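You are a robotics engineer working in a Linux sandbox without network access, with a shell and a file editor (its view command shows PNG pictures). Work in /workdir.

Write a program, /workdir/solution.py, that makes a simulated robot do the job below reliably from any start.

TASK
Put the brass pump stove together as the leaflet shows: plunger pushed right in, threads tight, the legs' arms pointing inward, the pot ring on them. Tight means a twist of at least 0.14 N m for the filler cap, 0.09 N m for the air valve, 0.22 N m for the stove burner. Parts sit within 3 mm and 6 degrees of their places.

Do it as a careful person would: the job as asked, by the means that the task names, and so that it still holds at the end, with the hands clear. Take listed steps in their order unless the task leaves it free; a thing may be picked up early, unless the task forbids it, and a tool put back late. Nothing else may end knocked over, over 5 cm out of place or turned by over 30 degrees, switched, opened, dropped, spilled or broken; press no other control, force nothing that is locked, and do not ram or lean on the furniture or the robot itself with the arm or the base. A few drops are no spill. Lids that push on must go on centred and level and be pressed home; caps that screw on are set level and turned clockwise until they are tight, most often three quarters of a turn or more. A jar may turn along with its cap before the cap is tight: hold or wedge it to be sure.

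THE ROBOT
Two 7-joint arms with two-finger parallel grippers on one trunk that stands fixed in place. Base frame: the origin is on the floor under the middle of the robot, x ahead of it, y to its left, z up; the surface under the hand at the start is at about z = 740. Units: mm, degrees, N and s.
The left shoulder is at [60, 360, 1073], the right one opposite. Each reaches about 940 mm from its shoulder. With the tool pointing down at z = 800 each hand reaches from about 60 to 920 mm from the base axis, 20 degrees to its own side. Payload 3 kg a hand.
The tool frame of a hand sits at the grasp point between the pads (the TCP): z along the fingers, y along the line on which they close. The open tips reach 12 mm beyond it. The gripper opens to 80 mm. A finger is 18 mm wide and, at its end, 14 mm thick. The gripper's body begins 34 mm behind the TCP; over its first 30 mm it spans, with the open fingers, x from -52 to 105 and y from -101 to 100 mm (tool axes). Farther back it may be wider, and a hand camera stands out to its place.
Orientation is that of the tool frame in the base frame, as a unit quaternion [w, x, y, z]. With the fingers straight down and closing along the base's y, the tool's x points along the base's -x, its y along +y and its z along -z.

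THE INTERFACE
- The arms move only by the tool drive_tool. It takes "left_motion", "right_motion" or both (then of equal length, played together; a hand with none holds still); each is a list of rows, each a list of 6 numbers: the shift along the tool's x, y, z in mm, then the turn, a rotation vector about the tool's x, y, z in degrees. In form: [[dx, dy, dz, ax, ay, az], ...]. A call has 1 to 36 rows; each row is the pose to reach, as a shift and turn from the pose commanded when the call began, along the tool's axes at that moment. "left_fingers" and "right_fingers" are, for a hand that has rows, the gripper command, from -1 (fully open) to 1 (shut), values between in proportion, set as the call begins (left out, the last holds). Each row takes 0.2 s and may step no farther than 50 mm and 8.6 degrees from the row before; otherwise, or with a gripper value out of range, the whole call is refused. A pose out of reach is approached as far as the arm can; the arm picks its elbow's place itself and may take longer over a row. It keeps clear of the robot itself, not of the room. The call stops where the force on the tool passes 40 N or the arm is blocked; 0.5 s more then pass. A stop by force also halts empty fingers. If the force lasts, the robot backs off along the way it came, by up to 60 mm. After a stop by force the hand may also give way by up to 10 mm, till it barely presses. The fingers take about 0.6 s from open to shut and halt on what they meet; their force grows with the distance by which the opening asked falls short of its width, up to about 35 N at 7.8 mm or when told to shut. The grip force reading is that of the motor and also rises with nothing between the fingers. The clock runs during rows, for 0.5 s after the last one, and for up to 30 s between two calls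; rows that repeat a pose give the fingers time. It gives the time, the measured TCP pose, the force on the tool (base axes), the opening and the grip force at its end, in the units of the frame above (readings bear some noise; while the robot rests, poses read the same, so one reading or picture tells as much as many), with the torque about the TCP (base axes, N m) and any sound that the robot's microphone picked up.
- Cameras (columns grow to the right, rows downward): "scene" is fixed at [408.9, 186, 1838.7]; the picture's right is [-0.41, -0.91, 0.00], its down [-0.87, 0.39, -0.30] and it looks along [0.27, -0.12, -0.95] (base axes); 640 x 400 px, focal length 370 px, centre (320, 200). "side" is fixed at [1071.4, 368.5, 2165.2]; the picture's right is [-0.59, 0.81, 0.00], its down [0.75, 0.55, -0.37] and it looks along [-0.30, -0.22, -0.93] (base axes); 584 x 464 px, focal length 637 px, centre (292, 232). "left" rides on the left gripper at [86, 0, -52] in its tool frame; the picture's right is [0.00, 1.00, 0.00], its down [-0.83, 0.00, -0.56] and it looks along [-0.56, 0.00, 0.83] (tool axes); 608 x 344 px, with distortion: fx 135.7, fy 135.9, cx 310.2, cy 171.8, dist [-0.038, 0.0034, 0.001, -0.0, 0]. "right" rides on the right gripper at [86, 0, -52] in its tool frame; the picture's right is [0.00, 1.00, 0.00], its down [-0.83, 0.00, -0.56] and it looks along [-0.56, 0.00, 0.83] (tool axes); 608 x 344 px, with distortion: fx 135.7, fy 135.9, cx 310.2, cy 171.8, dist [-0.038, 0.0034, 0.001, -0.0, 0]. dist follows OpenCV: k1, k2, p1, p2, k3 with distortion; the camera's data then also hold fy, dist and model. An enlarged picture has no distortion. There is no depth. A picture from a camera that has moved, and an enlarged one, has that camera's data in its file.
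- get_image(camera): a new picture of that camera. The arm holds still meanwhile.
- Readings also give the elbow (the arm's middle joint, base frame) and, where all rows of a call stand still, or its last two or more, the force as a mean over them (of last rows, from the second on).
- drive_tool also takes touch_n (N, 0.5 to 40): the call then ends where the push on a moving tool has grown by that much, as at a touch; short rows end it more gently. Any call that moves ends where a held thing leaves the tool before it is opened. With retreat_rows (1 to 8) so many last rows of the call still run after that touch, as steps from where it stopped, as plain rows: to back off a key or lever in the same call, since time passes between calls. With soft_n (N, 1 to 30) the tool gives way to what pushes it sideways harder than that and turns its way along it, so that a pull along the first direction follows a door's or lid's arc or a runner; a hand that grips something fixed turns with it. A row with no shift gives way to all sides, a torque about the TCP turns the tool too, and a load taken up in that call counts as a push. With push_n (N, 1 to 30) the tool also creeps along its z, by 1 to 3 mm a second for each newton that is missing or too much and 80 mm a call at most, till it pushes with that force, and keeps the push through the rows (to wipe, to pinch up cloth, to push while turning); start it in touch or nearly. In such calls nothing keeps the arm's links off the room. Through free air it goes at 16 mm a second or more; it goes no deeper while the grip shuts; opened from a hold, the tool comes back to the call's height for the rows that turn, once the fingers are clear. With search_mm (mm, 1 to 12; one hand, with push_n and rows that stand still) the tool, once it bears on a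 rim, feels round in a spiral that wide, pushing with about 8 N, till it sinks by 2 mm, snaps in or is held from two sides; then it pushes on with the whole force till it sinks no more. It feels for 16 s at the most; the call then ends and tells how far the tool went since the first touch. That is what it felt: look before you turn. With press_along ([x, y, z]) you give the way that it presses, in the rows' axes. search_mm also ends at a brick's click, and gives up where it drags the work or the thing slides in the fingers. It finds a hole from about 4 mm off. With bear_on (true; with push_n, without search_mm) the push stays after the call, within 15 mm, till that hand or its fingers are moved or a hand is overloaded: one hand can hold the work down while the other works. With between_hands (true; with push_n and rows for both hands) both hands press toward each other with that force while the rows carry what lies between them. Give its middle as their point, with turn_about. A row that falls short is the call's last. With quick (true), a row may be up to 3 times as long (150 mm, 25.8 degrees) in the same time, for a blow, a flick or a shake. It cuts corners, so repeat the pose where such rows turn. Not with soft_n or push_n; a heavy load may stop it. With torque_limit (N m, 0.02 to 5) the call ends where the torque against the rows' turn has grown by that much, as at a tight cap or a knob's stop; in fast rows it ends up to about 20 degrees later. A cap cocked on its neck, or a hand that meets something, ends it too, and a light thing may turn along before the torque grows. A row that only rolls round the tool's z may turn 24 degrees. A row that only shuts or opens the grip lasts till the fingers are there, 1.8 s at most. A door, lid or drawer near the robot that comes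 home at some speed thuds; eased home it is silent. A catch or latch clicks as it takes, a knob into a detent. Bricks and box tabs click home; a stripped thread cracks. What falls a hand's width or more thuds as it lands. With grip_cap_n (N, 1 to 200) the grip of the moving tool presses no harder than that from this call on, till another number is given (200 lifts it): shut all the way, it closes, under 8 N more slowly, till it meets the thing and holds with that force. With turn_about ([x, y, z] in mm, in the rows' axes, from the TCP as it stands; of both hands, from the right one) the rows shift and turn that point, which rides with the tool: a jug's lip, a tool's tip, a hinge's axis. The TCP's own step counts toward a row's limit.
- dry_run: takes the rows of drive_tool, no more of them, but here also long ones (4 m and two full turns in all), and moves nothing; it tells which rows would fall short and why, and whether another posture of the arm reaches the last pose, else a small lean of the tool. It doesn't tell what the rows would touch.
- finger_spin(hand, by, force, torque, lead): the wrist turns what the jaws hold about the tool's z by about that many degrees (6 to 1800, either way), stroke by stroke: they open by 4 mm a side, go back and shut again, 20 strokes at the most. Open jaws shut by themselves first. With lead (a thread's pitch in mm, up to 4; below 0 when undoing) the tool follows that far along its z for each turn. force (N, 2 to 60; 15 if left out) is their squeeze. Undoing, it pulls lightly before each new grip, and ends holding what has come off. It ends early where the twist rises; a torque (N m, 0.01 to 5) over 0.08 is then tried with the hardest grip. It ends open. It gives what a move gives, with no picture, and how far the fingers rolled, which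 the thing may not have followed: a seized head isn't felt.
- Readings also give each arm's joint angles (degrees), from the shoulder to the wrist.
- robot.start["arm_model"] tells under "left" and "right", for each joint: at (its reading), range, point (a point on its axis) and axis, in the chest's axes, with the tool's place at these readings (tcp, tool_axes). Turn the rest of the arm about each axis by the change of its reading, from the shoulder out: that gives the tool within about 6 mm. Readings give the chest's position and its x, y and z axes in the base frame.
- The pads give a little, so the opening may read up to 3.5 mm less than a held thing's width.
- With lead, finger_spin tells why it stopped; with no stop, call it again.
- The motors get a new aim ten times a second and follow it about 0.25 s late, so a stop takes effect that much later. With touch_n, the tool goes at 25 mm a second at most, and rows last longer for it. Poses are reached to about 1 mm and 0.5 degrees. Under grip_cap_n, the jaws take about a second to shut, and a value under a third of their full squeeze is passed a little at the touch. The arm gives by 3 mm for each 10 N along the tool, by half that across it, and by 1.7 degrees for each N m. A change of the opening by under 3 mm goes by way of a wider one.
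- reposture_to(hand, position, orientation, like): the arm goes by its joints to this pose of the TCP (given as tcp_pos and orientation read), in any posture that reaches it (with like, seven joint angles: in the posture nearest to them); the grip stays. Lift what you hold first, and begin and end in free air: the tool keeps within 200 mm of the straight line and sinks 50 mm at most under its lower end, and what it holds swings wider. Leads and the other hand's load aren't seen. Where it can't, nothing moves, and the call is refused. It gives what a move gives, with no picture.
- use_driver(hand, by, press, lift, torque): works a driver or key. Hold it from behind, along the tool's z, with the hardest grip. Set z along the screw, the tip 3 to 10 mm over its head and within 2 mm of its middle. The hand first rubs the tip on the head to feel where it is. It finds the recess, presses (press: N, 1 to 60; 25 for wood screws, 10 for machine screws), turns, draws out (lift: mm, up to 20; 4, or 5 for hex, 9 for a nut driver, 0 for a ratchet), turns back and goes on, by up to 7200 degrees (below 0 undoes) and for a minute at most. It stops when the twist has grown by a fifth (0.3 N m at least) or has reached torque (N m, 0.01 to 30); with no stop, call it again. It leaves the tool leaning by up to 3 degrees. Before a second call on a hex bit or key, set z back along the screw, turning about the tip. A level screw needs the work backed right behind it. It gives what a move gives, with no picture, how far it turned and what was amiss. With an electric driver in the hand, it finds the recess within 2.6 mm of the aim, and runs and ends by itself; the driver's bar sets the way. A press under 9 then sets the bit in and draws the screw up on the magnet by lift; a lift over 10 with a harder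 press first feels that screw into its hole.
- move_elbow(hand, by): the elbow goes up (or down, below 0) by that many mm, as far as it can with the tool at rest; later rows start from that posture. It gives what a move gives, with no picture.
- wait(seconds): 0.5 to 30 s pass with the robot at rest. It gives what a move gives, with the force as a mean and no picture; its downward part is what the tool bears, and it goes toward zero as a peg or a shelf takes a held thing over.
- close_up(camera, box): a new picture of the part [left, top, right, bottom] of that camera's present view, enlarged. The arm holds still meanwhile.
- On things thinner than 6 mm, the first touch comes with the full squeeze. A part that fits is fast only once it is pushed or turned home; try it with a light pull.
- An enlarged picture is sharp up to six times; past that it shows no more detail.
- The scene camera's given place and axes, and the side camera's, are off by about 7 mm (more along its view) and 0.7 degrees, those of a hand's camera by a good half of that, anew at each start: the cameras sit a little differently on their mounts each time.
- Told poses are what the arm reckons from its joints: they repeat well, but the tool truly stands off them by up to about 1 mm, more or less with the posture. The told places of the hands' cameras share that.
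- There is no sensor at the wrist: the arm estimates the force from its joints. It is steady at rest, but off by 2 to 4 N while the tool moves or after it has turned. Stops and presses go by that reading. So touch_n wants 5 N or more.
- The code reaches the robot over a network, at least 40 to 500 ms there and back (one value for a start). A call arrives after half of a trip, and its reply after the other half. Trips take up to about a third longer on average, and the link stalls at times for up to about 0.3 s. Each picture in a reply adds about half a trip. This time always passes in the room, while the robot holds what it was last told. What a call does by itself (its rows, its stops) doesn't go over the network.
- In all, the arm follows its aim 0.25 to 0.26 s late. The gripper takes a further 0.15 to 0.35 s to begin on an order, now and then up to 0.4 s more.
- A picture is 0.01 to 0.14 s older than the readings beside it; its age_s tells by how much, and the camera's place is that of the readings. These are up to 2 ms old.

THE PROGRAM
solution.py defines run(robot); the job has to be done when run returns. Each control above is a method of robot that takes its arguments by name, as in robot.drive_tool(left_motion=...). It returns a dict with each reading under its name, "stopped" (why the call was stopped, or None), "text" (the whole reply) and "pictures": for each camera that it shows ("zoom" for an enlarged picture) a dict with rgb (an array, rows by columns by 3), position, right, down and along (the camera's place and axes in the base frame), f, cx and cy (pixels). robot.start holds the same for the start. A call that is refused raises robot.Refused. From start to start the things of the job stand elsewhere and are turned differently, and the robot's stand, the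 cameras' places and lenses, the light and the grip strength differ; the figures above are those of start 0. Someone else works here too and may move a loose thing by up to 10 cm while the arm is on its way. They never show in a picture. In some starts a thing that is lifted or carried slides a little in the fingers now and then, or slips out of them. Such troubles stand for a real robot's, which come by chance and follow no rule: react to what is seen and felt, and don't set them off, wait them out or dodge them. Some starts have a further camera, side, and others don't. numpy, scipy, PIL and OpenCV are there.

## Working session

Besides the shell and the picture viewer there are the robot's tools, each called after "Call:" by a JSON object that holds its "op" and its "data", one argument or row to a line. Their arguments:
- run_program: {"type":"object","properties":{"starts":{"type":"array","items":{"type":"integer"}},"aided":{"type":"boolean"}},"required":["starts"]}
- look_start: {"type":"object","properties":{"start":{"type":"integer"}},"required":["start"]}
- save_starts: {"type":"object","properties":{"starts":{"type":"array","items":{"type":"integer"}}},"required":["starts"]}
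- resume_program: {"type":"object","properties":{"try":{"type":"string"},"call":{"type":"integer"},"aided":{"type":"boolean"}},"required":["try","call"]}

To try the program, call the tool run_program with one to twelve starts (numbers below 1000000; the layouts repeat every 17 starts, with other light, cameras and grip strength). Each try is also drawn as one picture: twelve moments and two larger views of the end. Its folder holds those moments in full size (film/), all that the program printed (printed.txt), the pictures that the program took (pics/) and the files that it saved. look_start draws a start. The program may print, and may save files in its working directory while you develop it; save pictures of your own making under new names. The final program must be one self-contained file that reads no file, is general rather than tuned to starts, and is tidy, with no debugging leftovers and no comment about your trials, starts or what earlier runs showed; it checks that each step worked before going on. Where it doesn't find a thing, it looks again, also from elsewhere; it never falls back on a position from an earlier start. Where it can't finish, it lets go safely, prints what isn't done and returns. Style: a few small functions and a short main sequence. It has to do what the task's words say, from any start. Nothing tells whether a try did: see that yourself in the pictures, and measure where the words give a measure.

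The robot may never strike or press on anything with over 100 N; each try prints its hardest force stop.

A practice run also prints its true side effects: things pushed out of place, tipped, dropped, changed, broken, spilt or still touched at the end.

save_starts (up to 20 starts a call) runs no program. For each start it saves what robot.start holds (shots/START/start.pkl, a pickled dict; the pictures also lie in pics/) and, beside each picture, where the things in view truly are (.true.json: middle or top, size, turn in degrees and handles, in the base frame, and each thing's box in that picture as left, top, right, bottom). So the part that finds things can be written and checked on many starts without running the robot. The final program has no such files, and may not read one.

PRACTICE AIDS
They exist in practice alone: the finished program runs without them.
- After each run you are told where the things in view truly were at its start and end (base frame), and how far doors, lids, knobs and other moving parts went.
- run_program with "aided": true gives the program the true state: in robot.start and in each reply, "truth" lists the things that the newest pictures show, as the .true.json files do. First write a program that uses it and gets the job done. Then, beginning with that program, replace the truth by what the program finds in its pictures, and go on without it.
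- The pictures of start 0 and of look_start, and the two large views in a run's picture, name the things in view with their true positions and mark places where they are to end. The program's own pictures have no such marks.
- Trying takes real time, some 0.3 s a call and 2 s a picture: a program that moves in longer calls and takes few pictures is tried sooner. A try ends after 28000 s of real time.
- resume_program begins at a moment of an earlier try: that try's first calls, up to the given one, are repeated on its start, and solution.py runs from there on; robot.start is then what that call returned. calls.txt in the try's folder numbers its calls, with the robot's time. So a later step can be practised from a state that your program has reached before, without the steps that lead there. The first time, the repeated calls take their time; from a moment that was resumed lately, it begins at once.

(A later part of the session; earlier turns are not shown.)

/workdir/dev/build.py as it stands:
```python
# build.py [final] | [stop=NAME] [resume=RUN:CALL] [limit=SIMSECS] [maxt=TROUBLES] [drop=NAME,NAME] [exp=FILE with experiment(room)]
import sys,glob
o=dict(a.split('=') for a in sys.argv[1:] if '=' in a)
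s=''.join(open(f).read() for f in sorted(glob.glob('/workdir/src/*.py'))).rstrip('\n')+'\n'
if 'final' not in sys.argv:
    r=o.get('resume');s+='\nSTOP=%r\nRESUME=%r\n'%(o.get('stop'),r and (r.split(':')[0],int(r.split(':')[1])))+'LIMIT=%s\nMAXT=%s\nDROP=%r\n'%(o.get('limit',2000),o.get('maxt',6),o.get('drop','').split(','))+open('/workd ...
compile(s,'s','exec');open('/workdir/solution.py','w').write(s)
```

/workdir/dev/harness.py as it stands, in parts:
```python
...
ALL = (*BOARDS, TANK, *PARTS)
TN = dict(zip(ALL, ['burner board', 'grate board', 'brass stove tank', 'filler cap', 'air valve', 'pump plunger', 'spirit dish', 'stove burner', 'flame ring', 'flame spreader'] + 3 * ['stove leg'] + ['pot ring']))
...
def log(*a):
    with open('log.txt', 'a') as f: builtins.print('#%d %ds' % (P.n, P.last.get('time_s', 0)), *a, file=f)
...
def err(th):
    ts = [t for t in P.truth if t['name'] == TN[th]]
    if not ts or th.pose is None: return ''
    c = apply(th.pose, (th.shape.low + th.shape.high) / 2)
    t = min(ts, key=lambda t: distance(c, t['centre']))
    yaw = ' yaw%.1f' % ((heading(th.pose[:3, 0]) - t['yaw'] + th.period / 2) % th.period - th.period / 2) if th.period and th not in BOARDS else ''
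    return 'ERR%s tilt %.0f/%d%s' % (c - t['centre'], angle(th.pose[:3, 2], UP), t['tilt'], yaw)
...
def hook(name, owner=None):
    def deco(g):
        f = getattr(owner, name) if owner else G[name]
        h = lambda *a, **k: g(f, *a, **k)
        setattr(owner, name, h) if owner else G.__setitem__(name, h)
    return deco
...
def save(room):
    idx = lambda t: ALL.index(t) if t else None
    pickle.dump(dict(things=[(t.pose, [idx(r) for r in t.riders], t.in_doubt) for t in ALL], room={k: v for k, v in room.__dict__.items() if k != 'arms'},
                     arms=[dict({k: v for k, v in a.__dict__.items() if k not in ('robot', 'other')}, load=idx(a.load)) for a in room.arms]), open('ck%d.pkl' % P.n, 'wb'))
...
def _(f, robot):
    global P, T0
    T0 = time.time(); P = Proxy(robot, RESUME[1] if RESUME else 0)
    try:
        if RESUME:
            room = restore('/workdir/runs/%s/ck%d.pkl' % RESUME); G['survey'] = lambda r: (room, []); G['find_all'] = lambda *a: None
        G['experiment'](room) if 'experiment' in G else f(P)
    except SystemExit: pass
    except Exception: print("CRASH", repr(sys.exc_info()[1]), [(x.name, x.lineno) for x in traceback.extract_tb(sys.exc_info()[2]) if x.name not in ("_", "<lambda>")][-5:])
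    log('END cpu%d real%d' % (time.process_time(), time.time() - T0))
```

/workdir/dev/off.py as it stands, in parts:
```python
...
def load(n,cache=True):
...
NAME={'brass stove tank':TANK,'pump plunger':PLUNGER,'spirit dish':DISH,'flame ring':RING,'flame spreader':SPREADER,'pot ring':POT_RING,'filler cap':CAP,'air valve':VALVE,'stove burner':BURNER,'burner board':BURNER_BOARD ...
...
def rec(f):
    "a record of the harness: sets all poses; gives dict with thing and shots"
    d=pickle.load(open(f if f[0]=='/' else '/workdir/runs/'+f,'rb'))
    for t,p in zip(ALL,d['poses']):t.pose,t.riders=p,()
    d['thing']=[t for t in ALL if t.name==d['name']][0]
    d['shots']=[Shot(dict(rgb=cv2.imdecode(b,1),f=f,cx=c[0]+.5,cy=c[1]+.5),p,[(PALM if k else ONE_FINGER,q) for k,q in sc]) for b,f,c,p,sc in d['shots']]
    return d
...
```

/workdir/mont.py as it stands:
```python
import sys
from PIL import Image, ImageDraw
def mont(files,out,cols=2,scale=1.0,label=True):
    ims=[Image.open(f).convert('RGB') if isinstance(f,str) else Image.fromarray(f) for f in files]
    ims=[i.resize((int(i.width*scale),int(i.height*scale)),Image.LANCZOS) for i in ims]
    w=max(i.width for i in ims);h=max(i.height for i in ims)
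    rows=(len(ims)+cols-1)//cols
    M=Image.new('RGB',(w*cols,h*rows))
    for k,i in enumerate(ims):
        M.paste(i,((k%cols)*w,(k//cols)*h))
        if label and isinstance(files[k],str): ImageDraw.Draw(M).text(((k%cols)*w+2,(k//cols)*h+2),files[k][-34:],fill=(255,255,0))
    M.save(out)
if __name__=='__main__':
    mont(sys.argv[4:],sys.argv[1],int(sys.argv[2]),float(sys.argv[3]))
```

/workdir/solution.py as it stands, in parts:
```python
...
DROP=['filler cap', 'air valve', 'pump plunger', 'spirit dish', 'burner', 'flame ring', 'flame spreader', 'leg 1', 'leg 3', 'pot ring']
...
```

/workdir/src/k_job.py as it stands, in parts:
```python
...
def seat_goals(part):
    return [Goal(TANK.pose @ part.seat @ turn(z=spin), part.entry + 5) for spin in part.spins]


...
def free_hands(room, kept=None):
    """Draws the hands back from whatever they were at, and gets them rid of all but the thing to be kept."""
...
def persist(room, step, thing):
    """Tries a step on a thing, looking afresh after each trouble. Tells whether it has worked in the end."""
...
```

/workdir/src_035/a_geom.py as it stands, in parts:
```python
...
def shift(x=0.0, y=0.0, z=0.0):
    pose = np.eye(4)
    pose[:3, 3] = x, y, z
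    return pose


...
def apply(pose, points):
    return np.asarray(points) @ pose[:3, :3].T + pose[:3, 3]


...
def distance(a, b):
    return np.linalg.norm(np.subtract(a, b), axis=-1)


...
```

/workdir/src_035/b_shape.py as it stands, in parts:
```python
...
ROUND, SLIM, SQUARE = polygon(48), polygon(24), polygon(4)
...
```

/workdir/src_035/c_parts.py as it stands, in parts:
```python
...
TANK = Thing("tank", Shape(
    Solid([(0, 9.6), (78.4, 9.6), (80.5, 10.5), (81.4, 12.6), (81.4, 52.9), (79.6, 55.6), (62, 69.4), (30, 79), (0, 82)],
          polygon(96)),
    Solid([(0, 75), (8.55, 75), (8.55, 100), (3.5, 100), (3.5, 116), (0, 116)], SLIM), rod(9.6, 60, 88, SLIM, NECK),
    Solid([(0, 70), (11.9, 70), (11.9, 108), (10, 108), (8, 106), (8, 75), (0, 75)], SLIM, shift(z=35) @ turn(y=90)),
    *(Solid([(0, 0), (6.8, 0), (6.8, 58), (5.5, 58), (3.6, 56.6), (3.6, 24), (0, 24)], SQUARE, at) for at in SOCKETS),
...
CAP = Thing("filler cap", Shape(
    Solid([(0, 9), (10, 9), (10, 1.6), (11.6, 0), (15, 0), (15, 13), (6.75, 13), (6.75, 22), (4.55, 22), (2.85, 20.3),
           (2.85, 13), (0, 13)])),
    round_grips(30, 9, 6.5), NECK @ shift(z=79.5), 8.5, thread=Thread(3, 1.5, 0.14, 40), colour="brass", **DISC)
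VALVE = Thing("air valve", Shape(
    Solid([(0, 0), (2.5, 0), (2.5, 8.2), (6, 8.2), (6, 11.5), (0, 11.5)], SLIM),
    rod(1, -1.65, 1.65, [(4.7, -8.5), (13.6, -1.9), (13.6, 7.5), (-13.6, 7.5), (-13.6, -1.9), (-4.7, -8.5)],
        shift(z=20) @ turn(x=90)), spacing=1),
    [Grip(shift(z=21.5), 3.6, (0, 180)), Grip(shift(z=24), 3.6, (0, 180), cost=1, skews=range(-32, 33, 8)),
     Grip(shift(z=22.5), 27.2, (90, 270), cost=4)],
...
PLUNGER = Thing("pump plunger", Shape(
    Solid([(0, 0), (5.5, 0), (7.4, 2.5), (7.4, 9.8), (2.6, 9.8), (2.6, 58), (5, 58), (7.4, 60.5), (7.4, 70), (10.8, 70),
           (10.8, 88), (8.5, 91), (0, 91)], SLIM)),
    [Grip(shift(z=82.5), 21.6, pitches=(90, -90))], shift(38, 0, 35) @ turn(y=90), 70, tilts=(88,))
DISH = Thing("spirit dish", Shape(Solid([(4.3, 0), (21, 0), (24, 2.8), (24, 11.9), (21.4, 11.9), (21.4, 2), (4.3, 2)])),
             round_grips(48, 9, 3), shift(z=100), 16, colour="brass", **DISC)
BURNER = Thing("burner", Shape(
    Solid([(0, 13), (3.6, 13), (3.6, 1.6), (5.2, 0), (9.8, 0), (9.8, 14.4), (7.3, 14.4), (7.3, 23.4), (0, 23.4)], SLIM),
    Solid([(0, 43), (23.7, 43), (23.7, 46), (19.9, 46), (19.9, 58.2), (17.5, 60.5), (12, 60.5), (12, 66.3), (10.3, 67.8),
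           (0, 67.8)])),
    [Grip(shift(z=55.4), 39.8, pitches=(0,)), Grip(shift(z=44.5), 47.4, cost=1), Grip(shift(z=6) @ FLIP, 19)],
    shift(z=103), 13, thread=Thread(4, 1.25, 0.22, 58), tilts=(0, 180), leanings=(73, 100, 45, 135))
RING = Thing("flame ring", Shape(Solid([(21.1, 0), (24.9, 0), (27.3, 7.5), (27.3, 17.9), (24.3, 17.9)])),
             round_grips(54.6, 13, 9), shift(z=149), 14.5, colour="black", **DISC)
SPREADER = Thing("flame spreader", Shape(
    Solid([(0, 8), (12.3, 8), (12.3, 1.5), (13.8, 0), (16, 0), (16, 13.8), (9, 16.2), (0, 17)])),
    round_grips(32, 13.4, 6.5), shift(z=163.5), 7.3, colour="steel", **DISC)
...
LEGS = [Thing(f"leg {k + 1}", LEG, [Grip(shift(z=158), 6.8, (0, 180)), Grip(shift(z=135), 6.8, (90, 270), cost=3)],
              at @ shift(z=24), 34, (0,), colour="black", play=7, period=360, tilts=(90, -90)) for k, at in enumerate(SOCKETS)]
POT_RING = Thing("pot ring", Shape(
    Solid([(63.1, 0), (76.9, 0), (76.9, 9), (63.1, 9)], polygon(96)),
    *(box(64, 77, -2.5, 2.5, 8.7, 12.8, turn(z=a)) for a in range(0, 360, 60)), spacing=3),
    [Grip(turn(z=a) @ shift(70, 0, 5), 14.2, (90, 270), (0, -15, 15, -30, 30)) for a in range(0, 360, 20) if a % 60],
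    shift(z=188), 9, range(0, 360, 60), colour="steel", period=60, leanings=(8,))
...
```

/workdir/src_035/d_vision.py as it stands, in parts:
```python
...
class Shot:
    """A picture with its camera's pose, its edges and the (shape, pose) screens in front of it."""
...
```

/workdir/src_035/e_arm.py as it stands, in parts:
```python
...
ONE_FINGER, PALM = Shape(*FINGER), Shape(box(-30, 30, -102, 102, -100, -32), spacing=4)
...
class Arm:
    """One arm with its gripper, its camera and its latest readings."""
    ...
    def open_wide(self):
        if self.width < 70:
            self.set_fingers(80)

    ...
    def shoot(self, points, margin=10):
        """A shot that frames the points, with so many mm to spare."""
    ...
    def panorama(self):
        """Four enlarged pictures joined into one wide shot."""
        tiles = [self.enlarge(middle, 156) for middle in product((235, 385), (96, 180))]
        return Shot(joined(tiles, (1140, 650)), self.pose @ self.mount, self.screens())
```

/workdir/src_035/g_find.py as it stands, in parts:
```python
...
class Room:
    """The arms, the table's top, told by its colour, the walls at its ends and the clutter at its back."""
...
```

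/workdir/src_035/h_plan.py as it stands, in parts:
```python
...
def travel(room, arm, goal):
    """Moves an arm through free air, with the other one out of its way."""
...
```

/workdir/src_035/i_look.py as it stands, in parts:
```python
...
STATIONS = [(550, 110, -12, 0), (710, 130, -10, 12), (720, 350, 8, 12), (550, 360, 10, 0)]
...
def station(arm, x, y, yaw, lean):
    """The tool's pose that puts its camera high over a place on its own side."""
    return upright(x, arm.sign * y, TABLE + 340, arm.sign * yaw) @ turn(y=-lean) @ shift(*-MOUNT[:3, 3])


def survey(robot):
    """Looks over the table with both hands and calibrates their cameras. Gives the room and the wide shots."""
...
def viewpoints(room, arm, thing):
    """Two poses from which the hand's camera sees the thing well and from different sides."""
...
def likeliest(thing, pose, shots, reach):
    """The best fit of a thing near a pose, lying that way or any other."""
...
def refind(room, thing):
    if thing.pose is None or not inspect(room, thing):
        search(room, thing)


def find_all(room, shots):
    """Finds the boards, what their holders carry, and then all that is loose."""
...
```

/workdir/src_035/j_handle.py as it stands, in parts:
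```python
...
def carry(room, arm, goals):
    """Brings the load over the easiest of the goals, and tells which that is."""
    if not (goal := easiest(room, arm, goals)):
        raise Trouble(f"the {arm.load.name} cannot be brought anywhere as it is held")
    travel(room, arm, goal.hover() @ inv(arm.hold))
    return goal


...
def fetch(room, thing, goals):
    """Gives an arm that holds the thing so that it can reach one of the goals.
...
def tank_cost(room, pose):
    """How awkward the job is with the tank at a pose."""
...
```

```bash
cd /workdir; cat > dev/x3.py <<'EOF'

def pack(shots): return [(cv2.imencode('.png', s.rgb)[1], s.focal, s.centre, s.pose, [(sh is PALM, p) for sh, p in s.screens]) for s in shots]
SEEN = {}
@hook('enlarge', Arm)
def _(f, *a, **k):
    r = f(*a, **k)
    for t in P.truth: SEEN[t['name'], tuple(np.round(t['centre']))] = t
    return r
def experiment(room):
    room, shots = survey(P); find_all(room, shots)
    pickle.dump(pack(shots), open('survey.pkl', 'wb'))
    if TANK.in_doubt or tank_cost(room, TANK.pose) > 2: persist(room, place_tank, TANK)
    save(room)
    for k, part in enumerate([CAP, VALVE, DISH, RING, BURNER, SPREADER, PLUNGER, LEGS[0], POT_RING]):
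        log('STEP drop', part.name)
        for attempt in range(2):
            try:
                if part.in_doubt: refind(room, part)
                DROP[:] = [part.name]
                carry(room, fetch(room, part, seat_goals(part)), seat_goals(part))
            except Trouble as e: log('  ', e)
            with suppress(Trouble): free_hands(room)
            if not DROP: break
        if DROP: DROP.clear(); continue
        SEEN.clear(); wide, close, guess = [], [], part.pose
        for arm in room.arms:
            for place in STATIONS:
                with suppress(Trouble):
                    arm.open_wide(); travel(room, arm, station(arm, *place)); wide.append(arm.panorama())
        ts = [t for t in SEEN.values() if t['name'] == TN[part]]
        if ts:
            t = max(ts, key=lambda t: t['tilt'])
            part.pose = shift(*t['centre']) @ shift(*-part.shape.middle)
            log('   TRUE', np.array(t['centre']), t['tilt'], 'guess', apply(guess, part.shape.middle))
            arm = min(room.arms, key=lambda arm: distance(arm.shoulder, part.middle))
            with suppress(Trouble):
                for pose in viewpoints(room, arm, part):
                    travel(room, arm, pose); close.append(arm.shoot(t['centre'] + part.shape.radius * np.c_[SQUARE * .7, np.zeros(4)], 24))
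                fit = likeliest(part, part.pose, close, 12); part.pose = fit.pose
                log('   fit %.2f' % fit.share, err(part))
        else: log('   NOT SEEN')
        part.in_doubt = False
        pickle.dump(dict(name=part.name, guess=guess, poses=[t.pose for t in ALL], truth=list(SEEN.values()), wide=pack(wide), shots=pack(close)), open('d%d.pkl' % k, 'wb'))
EOF
sed -i "s/G\['experiment'\](room) if/G['experiment'](room if RESUME else None) if/" dev/harness.py
python dev/build.py exp=dev/x3.py limit=4000 maxt=40
```

```text
(no output)
```

Call:
{"op": "run_program", "data": {
  "starts": [35,37,40,44,47,49,50,38],
  "aided": true
}}

```text
start 35: the program ran to its end; ended at 713 s after 635 calls; force stops 0; side effects: ps burner on the floor; picture: runs/039_start35/film.png
truly, at the start (base frame, mm): brass stove tank middle [776.0, 99.0, 798.0], turned -108.0 degrees; pump plunger middle [661.0, -214.0, 773.0], turned -173.0 degrees; spirit dish middle [645.0, 367.0, 758.0], turned 142.0 degrees; flame ring middle [742.0, -172.0, 761.0], turned 92.0 degrees; flame spreader middle [827.0, -113.0, 760.0], turned -28.0 degrees; stove leg middle [831.0, -168.0, 838.0], turned 7.0 degrees; stove leg middle [838.0, -228.0, 838.0], turned 7.0 degrees; stove leg middle [845.0, -287.0, 838.0], turned 7.0 degrees; pot ring middle [777.0, 393.0, 768.0], turned -99.0 degrees; filler cap middle [572.0, 357.0, 751.0], turned 50.0 degrees; air valve middle [754.0, 504.0, 766.0], turned -10.0 degrees; stove burner middle [644.0, -312.0, 786.0], turned 111.0 degrees; burner board middle [755.0, -197.0, 761.0], turned -83.0 degrees; grate board middle [732.0, 399.0, 752.0], turned -99.0 degrees
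truly, at the end (base frame, mm): brass stove tank middle [683.0, 46.0, 798.0], turned -98.0 degrees; pump plunger middle [657.0, -144.0, 771.0], turned -22.0 degrees; spirit dish middle [650.0, 244.0, 746.0], turned -40.0 degrees; flame ring middle [744.0, -170.0, 761.0], turned 92.0 degrees; flame spreader middle [914.0, -42.0, 748.0], turned -94.0 degrees; stove leg middle [721.0, -65.0, 754.0], turned -8.0 degrees; stove leg middle [838.0, -228.0, 838.0], turned 7.0 degrees; stove leg middle [845.0, -287.0, 838.0], turned 7.0 degrees; pot ring middle [714.0, 89.0, 812.0], turned 158.0 degrees; filler cap middle [627.0, 134.0, 751.0], turned 32.0 degrees; air valve middle [651.0, 164.0, 745.0], turned -20.0 degrees; stove burner middle [817.0, 310.0, 20.0], turned 167.0 degrees; burner board middle [754.0, -197.0, 761.0], turned -83.0 degrees; grate board middle [732.0, 399.0, 752.0], turned -99.0 degrees

start 37: the program ran to its end; ended at 959 s after 650 calls; force stops 0; side effects: none; picture: runs/039_start37/film.png
truly, at the start (base frame, mm): brass stove tank middle [811.0, 85.0, 798.0], turned 16.0 degrees; pump plunger middle [651.0, -206.0, 773.0], turned -180.0 degrees; spirit dish middle [589.0, 448.0, 746.0], turned 162.0 degrees; flame ring middle [739.0, -217.0, 761.0], turned -1.0 degrees; flame spreader middle [687.0, -360.0, 748.0], turned 146.0 degrees; stove leg middle [824.0, -180.0, 838.0], turned 0.0 degrees; stove leg middle [824.0, -240.0, 838.0], turned 0.0 degrees; stove leg middle [824.0, -300.0, 838.0], turned 0.0 degrees; pot ring middle [823.0, 357.0, 768.0], turned -87.0 degrees; filler cap middle [889.0, 226.0, 757.0], turned -2.0 degrees; air valve middle [568.0, 380.0, 754.0], turned 116.0 degrees; stove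 burner middle [794.0, -373.0, 774.0], turned 145.0 degrees; burner board middle [745.0, -200.0, 761.0], turned -90.0 degrees; grate board middle [778.0, 354.0, 752.0], turned -87.0 degrees
truly, at the end (base frame, mm): brass stove tank middle [668.0, 31.0, 798.0], turned -73.0 degrees; pump plunger middle [657.0, -92.0, 757.0], turned -177.0 degrees; spirit dish middle [617.0, 306.0, 746.0], turned 148.0 degrees; flame ring middle [712.0, -137.0, 761.0], turned 25.0 degrees; flame spreader middle [687.0, -360.0, 748.0], turned 146.0 degrees; stove leg middle [824.0, -179.0, 838.0], turned 0.0 degrees; stove leg middle [824.0, -240.0, 838.0], turned 0.0 degrees; stove leg middle [824.0, -300.0, 838.0], turned 0.0 degrees; pot ring middle [780.0, 249.0, 760.0], turned -84.0 degrees; filler cap middle [665.0, 211.0, 752.0], turned -61.0 degrees; air valve middle [579.0, 192.0, 745.0], turned 171.0 degrees; stove burner middle [767.0, -384.0, 771.0], turned -77.0 degrees; grate board middle [778.0, 354.0, 752.0], turned -87.0 degrees; stove leaflet middle [1100.0, 147.0, 873.0], turned -92.0 degrees; burner board middle [745.0, -200.0, 761.0], turned -90.0 degrees

start 40: the program ran to its end; ended at 712 s after 637 calls; force stops 0; side effects: none; picture: runs/039_start40/film.png
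truly, at the start (base frame, mm): brass stove tank middle [815.0, 8.0, 798.0], turned -138.0 degrees; pump plunger middle [651.0, -327.0, 773.0], turned 178.0 degrees; spirit dish middle [673.0, 205.0, 758.0], turned -90.0 degrees; flame ring middle [731.0, -324.0, 761.0], turned -92.0 degrees; flame spreader middle [698.0, -428.0, 760.0], turned 115.0 degrees; stove leg middle [825.0, -307.0, 838.0], turned -2.0 degrees; stove leg middle [824.0, -367.0, 838.0], turned -2.0 degrees; stove leg middle [822.0, -427.0, 838.0], turned -2.0 degrees; pot ring middle [810.0, 280.0, 768.0], turned -90.0 degrees; filler cap middle [646.0, 119.0, 751.0], turned -104.0 degrees; air valve middle [600.0, 223.0, 754.0], turned -157.0 degrees; stove burner middle [586.0, -20.0, 774.0], turned 0.0 degrees; burner board middle [746.0, -325.0, 761.0], turned -92.0 degrees
truly, at the end (base frame, mm): brass stove tank middle [722.0, -59.0, 798.0], turned -107.0 degrees; pump plunger middle [656.0, -264.0, 771.0], turned -18.0 degrees; spirit dish middle [710.0, 77.0, 746.0], turned -49.0 degrees; flame ring middle [729.0, -274.0, 761.0], turned -87.0 degrees; flame spreader middle [703.0, -357.0, 760.0], turned 120.0 degrees; stove leg middle [825.0, -307.0, 838.0], turned -2.0 degrees; stove leg middle [824.0, -367.0, 838.0], turned -2.0 degrees; stove leg middle [822.0, -427.0, 838.0], turned -2.0 degrees; pot ring middle [772.0, 128.0, 758.0], turned -99.0 degrees; filler cap middle [664.0, 54.0, 751.0], turned -86.0 degrees; air valve middle [682.0, 30.0, 748.0], turned -152.0 degrees; stove burner middle [587.0, -20.0, 774.0], turned 0.0 degrees; grate board middle [765.0, 280.0, 752.0], turned -90.0 degrees; stove leaflet middle [1087.0, 54.0, 873.0], turned -86.0 degrees;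 burner board middle [746.0, -325.0, 761.0], turned -92.0 degrees

start 44: the program ran to its end; ended at 698 s after 496 calls; force stops 0; side effects: none; picture: runs/039_start44/film.png
truly, at the start (base frame, mm): brass stove tank middle [776.0, 22.0, 798.0], turned -112.0 degrees; pump plunger middle [651.0, -283.0, 773.0], turned -179.0 degrees; spirit dish middle [600.0, 386.0, 746.0], turned -132.0 degrees; flame ring middle [731.0, -276.0, 761.0], turned -89.0 degrees; flame spreader middle [592.0, -333.0, 748.0], turned -77.0 degrees; stove leg middle [824.0, -254.0, 838.0], turned 1.0 degrees; stove leg middle [825.0, -314.0, 838.0], turned 1.0 degrees; stove leg middle [827.0, -374.0, 838.0], turned 1.0 degrees; pot ring middle [820.0, 323.0, 768.0], turned -94.0 degrees; filler cap middle [627.0, 492.0, 751.0], turned 72.0 degrees; air valve middle [696.0, 198.0, 754.0], turned -142.0 degrees; stove burner middle [598.0, 83.0, 774.0], turned 133.0 degrees; burner board middle [746.0, -275.0, 761.0], turned -89.0 degrees; grate board middle [775.0, 326.0, 752.0], turned -94.0 degrees
truly, at the end (base frame, mm): brass stove tank middle [709.0, -17.0, 798.0], turned -101.0 degrees; pump plunger middle [651.0, -283.0, 773.0], turned -179.0 degrees; spirit dish middle [650.0, 153.0, 750.0], turned -135.0 degrees; flame ring middle [731.0, -276.0, 761.0], turned -89.0 degrees; flame spreader middle [592.0, -333.0, 748.0], turned -77.0 degrees; stove leg middle [824.0, -254.0, 838.0], turned 1.0 degrees; stove leg middle [825.0, -314.0, 838.0], turned 1.0 degrees; stove leg middle [827.0, -374.0, 838.0], turned 1.0 degrees; pot ring middle [812.0, 288.0, 766.0], turned -90.0 degrees; filler cap middle [627.0, 437.0, 751.0], turned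 73.0 degrees; air valve middle [642.0, 175.0, 745.0], turned 35.0 degrees; stove burner middle [801.0, 102.0, 760.0], turned 110.0 degrees; grate board middle [775.0, 326.0, 752.0], turned -94.0 degrees; stove leaflet middle [1062.0, 182.0, 873.0], turned -91.0 degrees; burner board middle [746.0, -275.0, 761.0], turned -89.0 degrees

start 47: the program ran to its end; ended at 778 s after 648 calls; force stops 0; side effects: ps pump on the floor; picture: runs/039_start47/film.png
truly, at the start (base frame, mm): brass stove tank middle [806.0, 6.0, 798.0], turned -147.0 degrees; pump plunger middle [651.0, -306.0, 773.0], turned -180.0 degrees; spirit dish middle [702.0, 460.0, 746.0], turned 62.0 degrees; flame ring middle [730.0, -300.0, 761.0], turned -90.0 degrees; flame spreader middle [771.0, -453.0, 748.0], turned -163.0 degrees; stove leg middle [824.0, -280.0, 838.0], turned 0.0 degrees; stove leg middle [824.0, -340.0, 838.0], turned 0.0 degrees; stove leg middle [824.0, -400.0, 838.0], turned 0.0 degrees; pot ring middle [810.0, 280.0, 768.0], turned -90.0 degrees; filler cap middle [590.0, 301.0, 751.0], turned -175.0 degrees; air valve middle [574.0, 232.0, 754.0], turned -136.0 degrees; stove burner middle [689.0, -42.0, 760.0], turned 141.0 degrees; burner board middle [745.0, -300.0, 761.0], turned -90.0 degrees
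truly, at the end (base frame, mm): brass stove tank middle [685.0, -47.0, 798.0], turned -116.0 degrees; pump plunger middle [497.0, -83.0, 10.0], turned -84.0 degrees; spirit dish middle [700.0, 444.0, 746.0], turned 60.0 degrees; flame ring middle [708.0, -169.0, 758.0], turned -73.0 degrees; flame spreader middle [701.0, -383.0, 760.0], turned -149.0 degrees; stove leg middle [702.0, -119.0, 749.0], turned -71.0 degrees; stove leg middle [824.0, -340.0, 838.0], turned 0.0 degrees; stove leg middle [824.0, -400.0, 838.0], turned 0.0 degrees; pot ring middle [811.0, 277.0, 768.0], turned -92.0 degrees; filler cap middle [602.0, 240.0, 751.0], turned 177.0 degrees; air valve middle [629.0, 33.0, 745.0], turned -173.0 degrees; stove burner middle [728.0, 115.0, 774.0], turned 180.0 degrees; grate board middle [765.0, 280.0, 752.0], turned -90.0 degrees; burner board middle [745.0, -300.0, 761.0], turned -90.0 degrees; stove leaflet middle [1130.0, 33.0, 873.0], turned -73.0 degrees

start 49: the program ran to its end; ended at 933 s after 617 calls; force stops 0; side effects: ps pump on the floor; picture: runs/039_start49/film.png
truly, at the start (base frame, mm): brass stove tank middle [816.0, 99.0, 798.0], turned -180.0 degrees; pump plunger middle [651.0, -206.0, 773.0], turned -180.0 degrees; spirit dish middle [601.0, 275.0, 746.0], turned 73.0 degrees; flame ring middle [730.0, -200.0, 761.0], turned -90.0 degrees; flame spreader middle [868.0, -60.0, 748.0], turned 152.0 degrees; stove leg middle [824.0, -180.0, 838.0], turned 0.0 degrees; stove leg middle [824.0, -240.0, 838.0], turned 0.0 degrees; stove leg middle [824.0, -300.0, 838.0], turned 0.0 degrees; pot ring middle [827.0, 407.0, 768.0], turned -88.0 degrees; filler cap middle [643.0, 176.0, 751.0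], turned 41.0 degrees; air valve middle [604.0, 527.0, 754.0], turned 24.0 degrees; stove burner middle [582.0, -37.0, 774.0], turned 2.0 degrees; burner board middle [745.0, -200.0, 761.0], turned -90.0 degrees; grate board middle [782.0, 405.0, 752.0], turned -88.0 degrees
truly, at the end (base frame, mm): brass stove tank middle [677.0, 17.0, 798.0], turned -119.0 degrees; pump plunger middle [817.0, -58.0, 10.0], turned 92.0 degrees; spirit dish middle [642.0, 156.0, 746.0], turned 59.0 degrees; flame ring middle [708.0, -101.0, 761.0], turned -75.0 degrees; flame spreader middle [868.0, -60.0, 748.0], turned 152.0 degrees; stove leg middle [741.0, -158.0, 758.0], turned -9.0 degrees; stove leg middle [824.0, -240.0, 838.0], turned 0.0 degrees; stove leg middle [824.0, -300.0, 838.0], turned 0.0 degrees; pot ring middle [800.0, 325.0, 763.0], turned -78.0 degrees; filler cap middle [681.0, 169.0, 752.0], turned 102.0 degrees; air valve middle [638.0, 327.0, 747.0], turned 121.0 degrees; stove burner middle [768.0, 230.0, 774.0], turned 19.0 degrees; grate board middle [782.0, 405.0, 752.0], turned -88.0 degrees; stove leaflet middle [1115.0, 204.0, 873.0], turned -97.0 degrees; burner board middle [745.0, -200.0, 761.0], turned -90.0 degrees

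start 50: the program ran to its end; ended at 936 s after 681 calls; force stops 0; side effects: ps burner on the floor; picture: runs/039_start50/film.png
truly, at the start (base frame, mm): brass stove tank middle [800.0, -11.0, 798.0], turned 20.0 degrees; pump plunger middle [664.0, -311.0, 773.0], turned 174.0 degrees; spirit dish middle [620.0, 193.0, 758.0], turned 38.0 degrees; flame ring middle [744.0, -313.0, 761.0], turned -96.0 degrees; flame spreader middle [817.0, -483.0, 748.0], turned -92.0 degrees; stove leg middle [839.0, -302.0, 838.0], turned -6.0 degrees; stove leg middle [833.0, -362.0, 838.0], turned -6.0 degrees; stove leg middle [827.0, -422.0, 838.0], turned -6.0 degrees; pot ring middle [802.0, 262.0, 768.0], turned -97.0 degrees; filler cap middle [691.0, 440.0, 751.0], turned 48.0 degrees; air valve middle [573.0, 88.0, 754.0], turned 65.0 degrees; stove burner middle [667.0, -415.0, 786.0], turned 79.0 degrees; burner board middle [758.0, -315.0, 761.0], turned -96.0 degrees; grate board middle [757.0, 268.0, 752.0], turned -97.0 degrees
truly, at the end (base frame, mm): brass stove tank middle [655.0, -47.0, 798.0], turned -80.0 degrees; pump plunger middle [669.0, -285.0, 767.0], turned 150.0 degrees; spirit dish middle [631.0, 79.0, 746.0], turned 25.0 degrees; flame ring middle [730.0, -267.0, 761.0], turned -91.0 degrees; flame spreader middle [766.0, -345.0, 760.0], turned -107.0 degrees; stove leg middle [786.0, -163.0, 743.0], turned 77.0 degrees; stove leg middle [833.0, -362.0, 838.0], turned -6.0 degrees; stove leg middle [827.0, -422.0, 838.0], turned -6.0 degrees; pot ring middle [712.0, 49.0, 785.0], turned -80.0 degrees; filler cap middle [684.0, 373.0, 763.0], turned 37.0 degrees; air valve middle [575.0, 22.0, 745.0],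 turned -10.0 degrees; stove burner middle [489.0, -13.0, 20.0], turned -8.0 degrees; grate board middle [757.0, 268.0, 752.0], turned -97.0 degrees; stove leaflet middle [1068.0, -95.0, 873.0], turned -92.0 degrees; burner board middle [758.0, -315.0, 761.0], turned -96.0 degrees

start 38: the program ran to its end; ended at 833 s after 707 calls; force stops 0; side effects: ps ring was dropped, not set down; ps leg0 was dropped, not set down; ps grate was dropped, not set down; ps burner was dropped, not set down; picture: runs/039_start38/film.png
truly, at the start (base frame, mm): brass stove tank middle [701.0, 39.0, 798.0], turned 138.0 degrees; pump plunger middle [651.0, -256.0, 773.0], turned -180.0 degrees; spirit dish middle [645.0, 437.0, 758.0], turned 170.0 degrees; flame ring middle [730.0, -250.0, 761.0], turned -90.0 degrees; flame spreader middle [600.0, -160.0, 755.0], turned -70.0 degrees; stove leg middle [824.0, -230.0, 838.0], turned 0.0 degrees; stove leg middle [824.0, -290.0, 838.0], turned 0.0 degrees; stove leg middle [824.0, -350.0, 838.0], turned 0.0 degrees; pot ring middle [799.0, 352.0, 768.0], turned -92.0 degrees; filler cap middle [803.0, 233.0, 763.0], turned 133.0 degrees; air valve middle [921.0, 293.0, 754.0], turned 151.0 degrees; stove burner middle [877.0, -149.0, 786.0], turned -157.0 degrees; burner board middle [745.0, -250.0, 761.0], turned -90.0 degrees; grate board middle [754.0, 354.0, 752.0], turned -92.0 degrees
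truly, at the end (base frame, mm): brass stove tank middle [694.0, 32.0, 798.0], turned -90.0 degrees; pump plunger middle [651.0, -249.0, 773.0], turned 1.0 degrees; spirit dish middle [657.0, 336.0, 765.0], turned 159.0 degrees; flame ring middle [761.0, -77.0, 749.0], turned 154.0 degrees; flame spreader middle [648.0, -151.0, 760.0], turned -6.0 degrees; stove leg middle [734.0, -26.0, 743.0], turned -55.0 degrees; stove leg middle [824.0, -290.0, 838.0], turned 0.0 degrees; stove leg middle [824.0, -350.0, 838.0], turned 0.0 degrees; pot ring middle [733.0, 124.0, 787.0], turned -37.0 degrees; filler cap middle [722.0, 148.0, 751.0], turned 149.0 degrees; air valve middle [933.0, 249.0, 745.0], turned 146.0 degrees; stove burner middle [913.0, -147.0, 760.0], turned -123.0 degrees; burner board middle [745.0, -250.0, 761.0], turned -90.0 degrees; grate board middle [754.0, 354.0, 752.0], turned -92.0 degrees; stove leaflet middle [1093.0, 152.0, 873.0], turned -92.0 degrees
```

```bash
cd /workdir; for d in runs/039_*; do echo "== $d"; grep -E "DROP|TRUE|fit |NOT SEEN|CRASH|no |cannot|nowhere" $d/log.txt | sed -E 's/^#[0-9]+ [0-9]+s +//' | tr '\n' ' ' | sed 's/DROP/\nDROP/g' | sed -E 's/ +/ /g' | cut -c1-230; echo; done
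```

```text
== runs/039_start35

DROP filler cap 11 15 [639.7 84.9 871.1] TRUE [627. 134. 751.] 0 guess [639.6 85.9 751. ] fit 0.58 ERR[ 0.3 -0. 0.1] tilt 0/0 
DROP air valve 13 18 [640.4 85.5 895.8] TRUE [651. 164. 745.] 104 guess [640.2 86.1 753.8] fit 0.64 ERR[-0.3 -0.3 0.7] tilt 102/104 yaw-0.1 
DROP spirit dish 7 17 [667.3 183.4 886.8] TRUE [650. 244. 746.] 180 guess [666.5 183.1 746. ] fit 0.72 ERR[-0.3 0.2 -0. ] tilt 179/180 
DROP flame ring 2 17 [ 743.4 -170.6 934.8] TRUE [ 744. -170. 761.] 0 guess [ 743.4 -169.7 761. ] fit 0.81 ERR[0.2 0.7 0.2] tilt 0/0 
DROP burner 5 16 [668.3 -96.1 908.7] TRUE [817. 310. 20.] 73 guess [668.1 -95. 785.9] 
DROP flame spreader 10 15 [683.9 50.9 957.4] TRUE [914. -42. 748.] 180 guess [683.9 52.1 748.6] fit 0.55 ERR[-0.2 0.3 -0.2] tilt 179/180 
DROP pump plunger 3 10 [ 656.7 -142.2 836.8] TRUE [ 657. -144. 771.] 74 guess [ 662. -104.7 762.5] fit 0.31 ERR[ 2.5 0.3 -8.5] tilt 86/74 
DROP leg 1 5 12 [777.3 -44.1 989.3] TRUE [721. -65. 754.] 76 guess [778.9 -43.7 826. ] fit 0.26 ERR[ 5.6 16.4 5.3] tilt 88/76 yaw-93.0 
DROP pot ring 14 19 [735.2 98.1 975.9] TRUE [714. 89. 812.] 23 guess [683.6 51.4 746.5] fit 0.24 ERR[ -0.8 -2.4 -41.6] tilt 3/23 yaw5.3 

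== runs/039_start37

DROP filler cap 19 23 [612.7 51.6 872.2] TRUE [665. 211. 752.] 134 guess [610.8 48.5 751. ] fit 0.30 ERR[-1.5 -2.6 -0.2] tilt 148/134 
DROP air valve 7 15 [601.2 119.6 878.4] TRUE [579. 192. 745.] 104 guess [601.1 119.1 753.7] fit 0.65 ERR[-0.6 0. 0.4] tilt 101/104 yaw1.6 
DROP spirit dish 5 17 [632.4 216.7 855.2] TRUE [617. 306. 746.] 0 guess [631.9 216.7 746.1] fit 0.74 ERR[-0.3 -1. 0.4] tilt 0/0 
DROP flame ring 8 17 [696.2 -65.3 943.4] TRUE [ 713. -125. 761.] 0 guess [695. -65.1 761. ] fit 0.54 ERR[0.5 1. 0.4] tilt 0/0 
DROP burner 15 27 [698. -68.2 993.1] TRUE [ 710. -100. 781.] 119 guess [697.7 -65.9 773.9] fit 0.33 ERR[ 0.3 -0.4 0.4] tilt 123/119 
DROP pump plunger 8 18 [ 723.4 -152. 926.9] TRUE [657. -92. 757.] 98 guess [ 711.4 -115.8 762.6] fit 0.45 ERR[-0.2 -0.5 -0.2] tilt 95/98 
DROP leg 1 1 13 [ 824. -138.4 988.8] TRUE [ 824. -179. 838.] 2 guess [ 825.9 -136.8 838. ] fit 0.34 ERR[-9.8 4.5 9.4] tilt 1/2 yaw-0.7 
DROP pot ring 3 16 [685.7 184.4 890.3] TRUE [780. 249. 760.] 7 guess [751.7 208.6 758.4] fit 0.66 ERR[-0.9 -0.6 0.1] tilt 7/7 yaw0.0 

== runs/039_start38

DROP filler cap 7 14 [676.8 98.6 865.2] TRUE [722. 148. 751.] 0 guess [677. 99.2 751. ] fit 0.65 ERR[-0.4 0.2 -0.7] tilt 2/0 
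DROP air valve 0 30 [880.4 260.9 825.6] TRUE [933. 249. 745.] 104 guess [881.8 259.4 766. ] fit 0.38 ERR[-0.9 1.7 1. ] tilt 102/104 yaw2.0 
DROP spirit dish 2 16 [664.2 279.8 845.4] TRUE [657. 336. 765.] 21 guess [663.5 280.5 758. ] fit 0.75 ERR[-0.4 0.3 0.3] tilt 22/21 
DROP flame ring 6 11 [694.6 38.2 950.2] TRUE [761. -77. 749.] 180 guess [694.6 37.8 749. ] fit 0.57 ERR[0.1 0.6 0.2] tilt 180/180 
DROP burner 2 18 [ 856.8 -127.9 936.1] TRUE [ 913. -147. 761.] 74 guess [ 859. -129.3 785.9] fit 0.50 ERR[-0.1 0.2 0.2] tilt 74/74 
DROP flame spreader 15 22 [684.4 20.6 942.4] TRUE [ 648. -151. 760.] 180 guess [684.8 19.4 749.9] fit 0.78 ERR[-0.4 0.5 1.8] tilt 180/180 
DROP pump plunger 4 18 [ 672.4 -224.9 928.9] TRUE [ 651. -249. 773.] 90 guess [ 671.8 -187.1 762.6] fit 0.35 ERR[ 0.1 -6. -9.4] tilt 86/90 
DROP leg 1 10 14 [770.7 -6.4 989.9] TRUE [734. -26. 743.] 90 guess [771.6 -6.5 826. ] fit 0.16 ERR[-4.7 5.8 2.1] tilt 91/90 yaw4.5 
DROP pot ring 11 17 [656. 7.1 964.8] TRUE [733. 124. 787.] 33 guess [703.7 58.9 746.8] fit 0.20 ERR[-3.4 -4.7 -8.9] tilt 12/33 yaw-2.8 

== runs/039_start40

DROP filler cap 6 12 [680.6 5. 870. ] TRUE [664. 54. 751.] 0 guess [681.4 4.9 751. ] fit 0.64 ERR[ 0.7 -0.6 -0. ] tilt 1/0 
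DROP air valve 7 11 [686.7 -12.7 895.9] TRUE [682. 30. 748.] 61 guess [686.8 -12.5 753.7] fit 0.29 ERR[ 0.6 -1.3 -1.1] tilt 69/61 yaw-28.5 
DROP spirit dish 11 15 [724.8 -53.9 898. ] TRUE [710. 77. 746.] 0 guess [724.6 -54.1 746. ] fit 0.69 ERR[1. 0.1 0.4] tilt 0/0 
DROP flame ring 6 17 [ 729. -217. 939.7] TRUE [ 729. -274. 761.] 0 guess [ 729.6 -216.7 761. ] fit 0.64 ERR[ 0.8 -0.7 0.4] tilt 0/0 
DROP burner 0 11 [586.3 -21.2 904.4] TRUE [587. -20. 774.] 0 guess [587.4 -21. 773.9] fit 0.66 ERR[ 1.7 -0.5 0.7] tilt 0/0 
DROP flame spreader 2 16 [ 708. -282.9 871. ] TRUE [ 703. -357. 760.] 0 guess [ 708.7 -280.7 760.5] fit 0.66 ERR[ 1.3 -0.2 1.1] tilt 0/0 
DROP pump plunger 4 11 [ 666.5 -241.4 837.5] TRUE [ 656. -264. 771.] 75 guess [ 678.6 -205.6 762.9] fit 0.33 ERR[ 4.4 -1.8 -8.3] tilt 87/75 
DROP leg 1 2 12 [ 824. -237.8 988.4] TRUE [ 825. -307. 838.] 2 guess [ 825.9 -238.3 838. ] fit 0.11 ERR[ 33.1 7. -83.6] tilt 91/2 yaw-170.0 
DROP pot ring 5 15 [685.6 62.9 921.8] TRUE [772. 128. 758.] 0 guess [755.4 59.9 746.8] fit 0.68 ERR[0.5 0.3 0.4] tilt 0/0 yaw0.3 

== runs/039_start44

DROP filler cap 1 19 [638.6 361.5 816.1] TRUE [627. 437. 751.] 0 guess [638.1 362. 761.5] fit 0.67 ERR[ 0.6 -0.5 -0.8] tilt 1/0 
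DROP air valve 0 11 [686.3 128.7 842.4] TRUE [672. 126. 745.] 104 guess [685.2 128.8 753.7] fit 0.58 ERR[ 0.5 0.2 -0.2] tilt 103/104 yaw0.8 
DROP spirit dish 12 17 [711.3 -11.4 895.4] TRUE [662. 118. 749.] 171 guess [710.8 -11.4 746. ] fit 0.47 ERR[-0.2 0. -3.9] tilt 178/171 
DROP burner 12 33 [652.3 82.4 896.8] TRUE [801. 102. 760.] 72 guess [645.6 74.6 769. ] fit 0.53 ERR[-0.4 0.6 -0.2] tilt 72/72 no hand can get at the pump plunger 
DROP pot ring 0 17 [732.4 219.2 854.2] TRUE [812. 288. 766.] 5 guess [797.8 242.7 758.5] fit 0.71 ERR[ 0.6 0.3 -1.1] tilt 5/5 yaw-0.6 

== runs/039_start47

DROP filler cap 4 16 [617.8 177.5 846.1] TRUE [602. 240. 751.] 0 guess [617.2 176.5 751. ] fit 0.64 ERR[ 0. -0.1 -0.4] tilt 0/0 
DROP air valve 7 12 [656.4 3.7 895.9] TRUE [629. 33. 745.] 104 guess [656.4 3.5 753.7] fit 0.59 ERR[0.6 0.1 0. ] tilt 102/104 yaw-0.3 
DROP spirit dish 1 24 [700.8 409.7 835.9] TRUE [700. 444. 746.] 0 guess [700.7 408.5 758.1] fit 0.75 ERR[ 0.1 -0.5 -0.2] tilt 0/0 
DROP flame ring 9 17 [ 700.1 -119.4 943.7] TRUE [ 708. -170. 758.] 22 guess [ 699.7 -119.5 749. ] fit 0.72 ERR[ 0.1 -1.4 0.2] tilt 22/22 
DROP burner 11 21 [719.2 79.4 920.6] TRUE [728. 115. 774.] 0 guess [718.5 78.4 774. ] fit 0.65 ERR[-0.1 -0. 0.1] tilt 0/0 
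DROP flame spreader 3 19 [ 696.8 -316.8 862.2] TRUE [ 701. -383. 760.] 0 guess [ 696.4 -317.9 760.5] fit 0.74 ERR[-0.5 -0.7 1.1] tilt 0/0 
DROP pump plunger 7 13 [ 603. -217.9 823.3] TRUE [497. -83. 10.] 87 guess [ 616.7 -184.2 761. ] 
DROP leg 1 9 14 [ 738.9 -117. 989.4] TRUE [ 702. -119. 749.] 85 guess [ 737.7 -117.6 826. ] fit 0.00 ERR[-23.3 0. 0. ] tilt 0/85 yaw71.0 

== runs/039_start49

DROP filler cap 2 9 [647.7 122.5 864.6] TRUE [681. 169. 752.] 134 guess [647.3 122.8 751. ] fit 0.27 ERR[ 2.4 0.6 -1.1] tilt 148/134 
DROP air valve 5 19 [627.5 298.9 853.4] TRUE [638. 327. 747.] 70 guess [627.5 298.5 753.7] fit 0.35 ERR[0.2 0.1 0. ] tilt 70/70 yaw6.3 
DROP spirit dish 8 15 [663.9 72.7 890.1] TRUE [642. 156. 746.] 0 guess [664.5 73.1 746. ] fit 0.72 ERR[0.1 0.1 0.1] tilt 0/0 
DROP flame ring 10 17 [690.1 -24.2 947.6] TRUE [ 708. -101. 761.] 0 guess [689.2 -22.1 749. ] fit 0.59 ERR[-0.3 0.6 0.6] tilt 0/0 
DROP burner 8 16 [673.6 -59.7 924.5] TRUE [ 672. -119. 786.] 0 guess [673.6 -59.2 773.9] fit 0.53 ERR[0.3 0.9 0.9] tilt 0/0 no hand can get at the flame spreader no hand can get at the flame spreader 
DROP pump plunger 6 13 [ 584.9 -149.2 836.5] TRUE [817. -58. 10.] 87 guess [ 602.2 -115.6 757.5] 
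DROP leg 1 3 14 [ 796.1 -130.4 988.3] TRUE [ 741. -158. 758.] 73 guess [ 797.7 -128.5 838. ] fit 0.30 ERR[12.4 32.5 -2.6] tilt 92/73 yaw-97.5 
DROP pot ring 3 19 [705.9 230.2 879.1] TRUE [800. 325. 763.] 7 guess [770.8 256.4 758.8] fit 0.68 ERR[ 0.6 0.1 -0. ] tilt 7/7 yaw-0.1 

== runs/039_start50

DROP filler cap 1 22 [678.9 334.6 853.8] TRUE [684. 373. 763.] 180 guess [678.8 331.7 760.1] fit 0.60 ERR[ 0.4 0.4 -1.5] tilt 179/180 
DROP air valve 8 12 [601.4 -23.6 898. ] TRUE [575. 22. 745.] 104 guess [601.1 -22.9 753.7] fit 0.66 ERR[-0.1 0.1 -1.5] tilt 101/104 yaw0.7 
DROP spirit dish 10 14 [653. -41.8 898.7] TRUE [631. 79. 746.] 0 guess [653.3 -41.5 746. ] fit 0.77 ERR[ 0.6 0.3 -1. ] tilt 0/0 
DROP flame ring 6 18 [ 711. -217.4 939.2] TRUE [ 730. -267. 761.] 0 guess [ 712.2 -216.5 761. ] fit 0.73 ERR[-0.4 -0.4 0.7] tilt 0/0 
DROP burner 4 15 [ 659.1 -202. 906.8] TRUE [489. -13. 20.] 72 guess [ 659.3 -201.3 785.9] 
DROP flame spreader 11 29 [ 753.6 -310.6 981.8] TRUE [ 766. -345. 760.] 0 guess [ 753.8 -310.5 760.5] fit 0.81 ERR[0.1 0. 0.7] tilt 0/0 
DROP pump plunger 2 12 [ 679.4 -272.2 838.8] TRUE [ 669. -285. 767.] 96 guess [ 676.5 -234.8 762.6] fit 0.37 ERR[ 0.5 -0.8 -4.7] tilt 88/96 
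DROP leg 1 10 14 [737.4 -71.8 989.3] TRUE [ 786. -163. 743.] 90 guess [738.9 -73.1 826. ] fit 0.08 ERR[ 3.7 29.9 2.5] tilt 90/90 yaw161.1 
DROP pot ring 9 15 [598.6 -43.5 963.7] TRUE [712. 49. 785.] 32 guess [664.6 -20. 747. ] fit 0.21 ERR[ -2. -3.9 -16.4] tilt 7/32 yaw-1.7 
```

```bash
cd /workdir; cat >> dev/off.py <<'EOF'
def unpack(L):return [Shot(dict(rgb=cv2.imdecode(b,1),f=f,cx=c[0]+.5,cy=c[1]+.5),p,[(PALM if k else ONE_FINGER,q) for k,q in sc]) for b,f,c,p,sc in L]
TN={v:k for k,v in NAME.items()};TN.update({l:'stove leg' for l in LEGS})
def room_of(run):
    f=max(glob.glob(f'/workdir/runs/{run}/ck*.pkl'),key=lambda f:int(f.split('ck')[-1][:-4]));d=pickle.load(open(f,'rb'))
    room=Room.__new__(Room);room.__dict__=d['room'];room.arms=[Arm.__new__(Arm),Arm.__new__(Arm)]
    for a,o,s in zip(room.arms,room.arms[::-1],d['arms']):a.__dict__=dict(s,robot=None,other=o,load=None);a.pose=a.home
    return room
def drop(key,wide=True):
    "key like 35/1"
    s,k=key.split('/');d=rec(f'039_start{s}/d{k}.pkl');th=d['thing']
    if wide:d['wide']=unpack(d['wide'])
    ts=[t for t in d['truth'] if t['name']==TN[th]];d['t']=max(ts,key=lambda t:t['tilt']) if ts else None
    d['room']=room_of(f'039_start{s}');d['key']=key
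    for j in range(int(k)+1):
        if (g:=GT.get(f'{s}/{j}')) is not None:[t for t in ALL if t.name==g[0]][0].pose=g[1]
    return d
DROPS=sorted(f.split('start')[1].replace('d','')[:-4] for f in glob.glob('/workdir/runs/039_*/d?.pkl'))
import os
GT=pickle.load(open('/workdir/runs/gt.pkl','rb')) if os.path.exists('/workdir/runs/gt.pkl') else {}
EOF
cat > dev/u1.py <<'EOF'
from off import *
fs=[]
for key in sys.argv[1:]:
    d=drop(key,False)
    s=d['shots'][0];im=(255*(s.rgb/255)**.7).astype('u1')[::-1,::-1].copy();cv2.putText(im,key+' %d'%d['t']['tilt'],(5,25),0,.9,(255,255,0),2)
    fs.append(f'/tmp/u{len(fs)}.png');cv2.imwrite(fs[-1],im[...,::-1])
os.system('python /workdir/mont.py /workdir/v/a.png 4 0.7 '+' '.join(fs))
EOF
cd dev; OMP_NUM_THREADS=1 python u1.py 35/6 35/7 35/8 37/0 37/4 37/6 38/1 38/7 38/8 40/1 40/6 47/7 49/0 49/1 49/7 50/6 50/7 50/8 44/2 35/1
```

```text
(no output)
```

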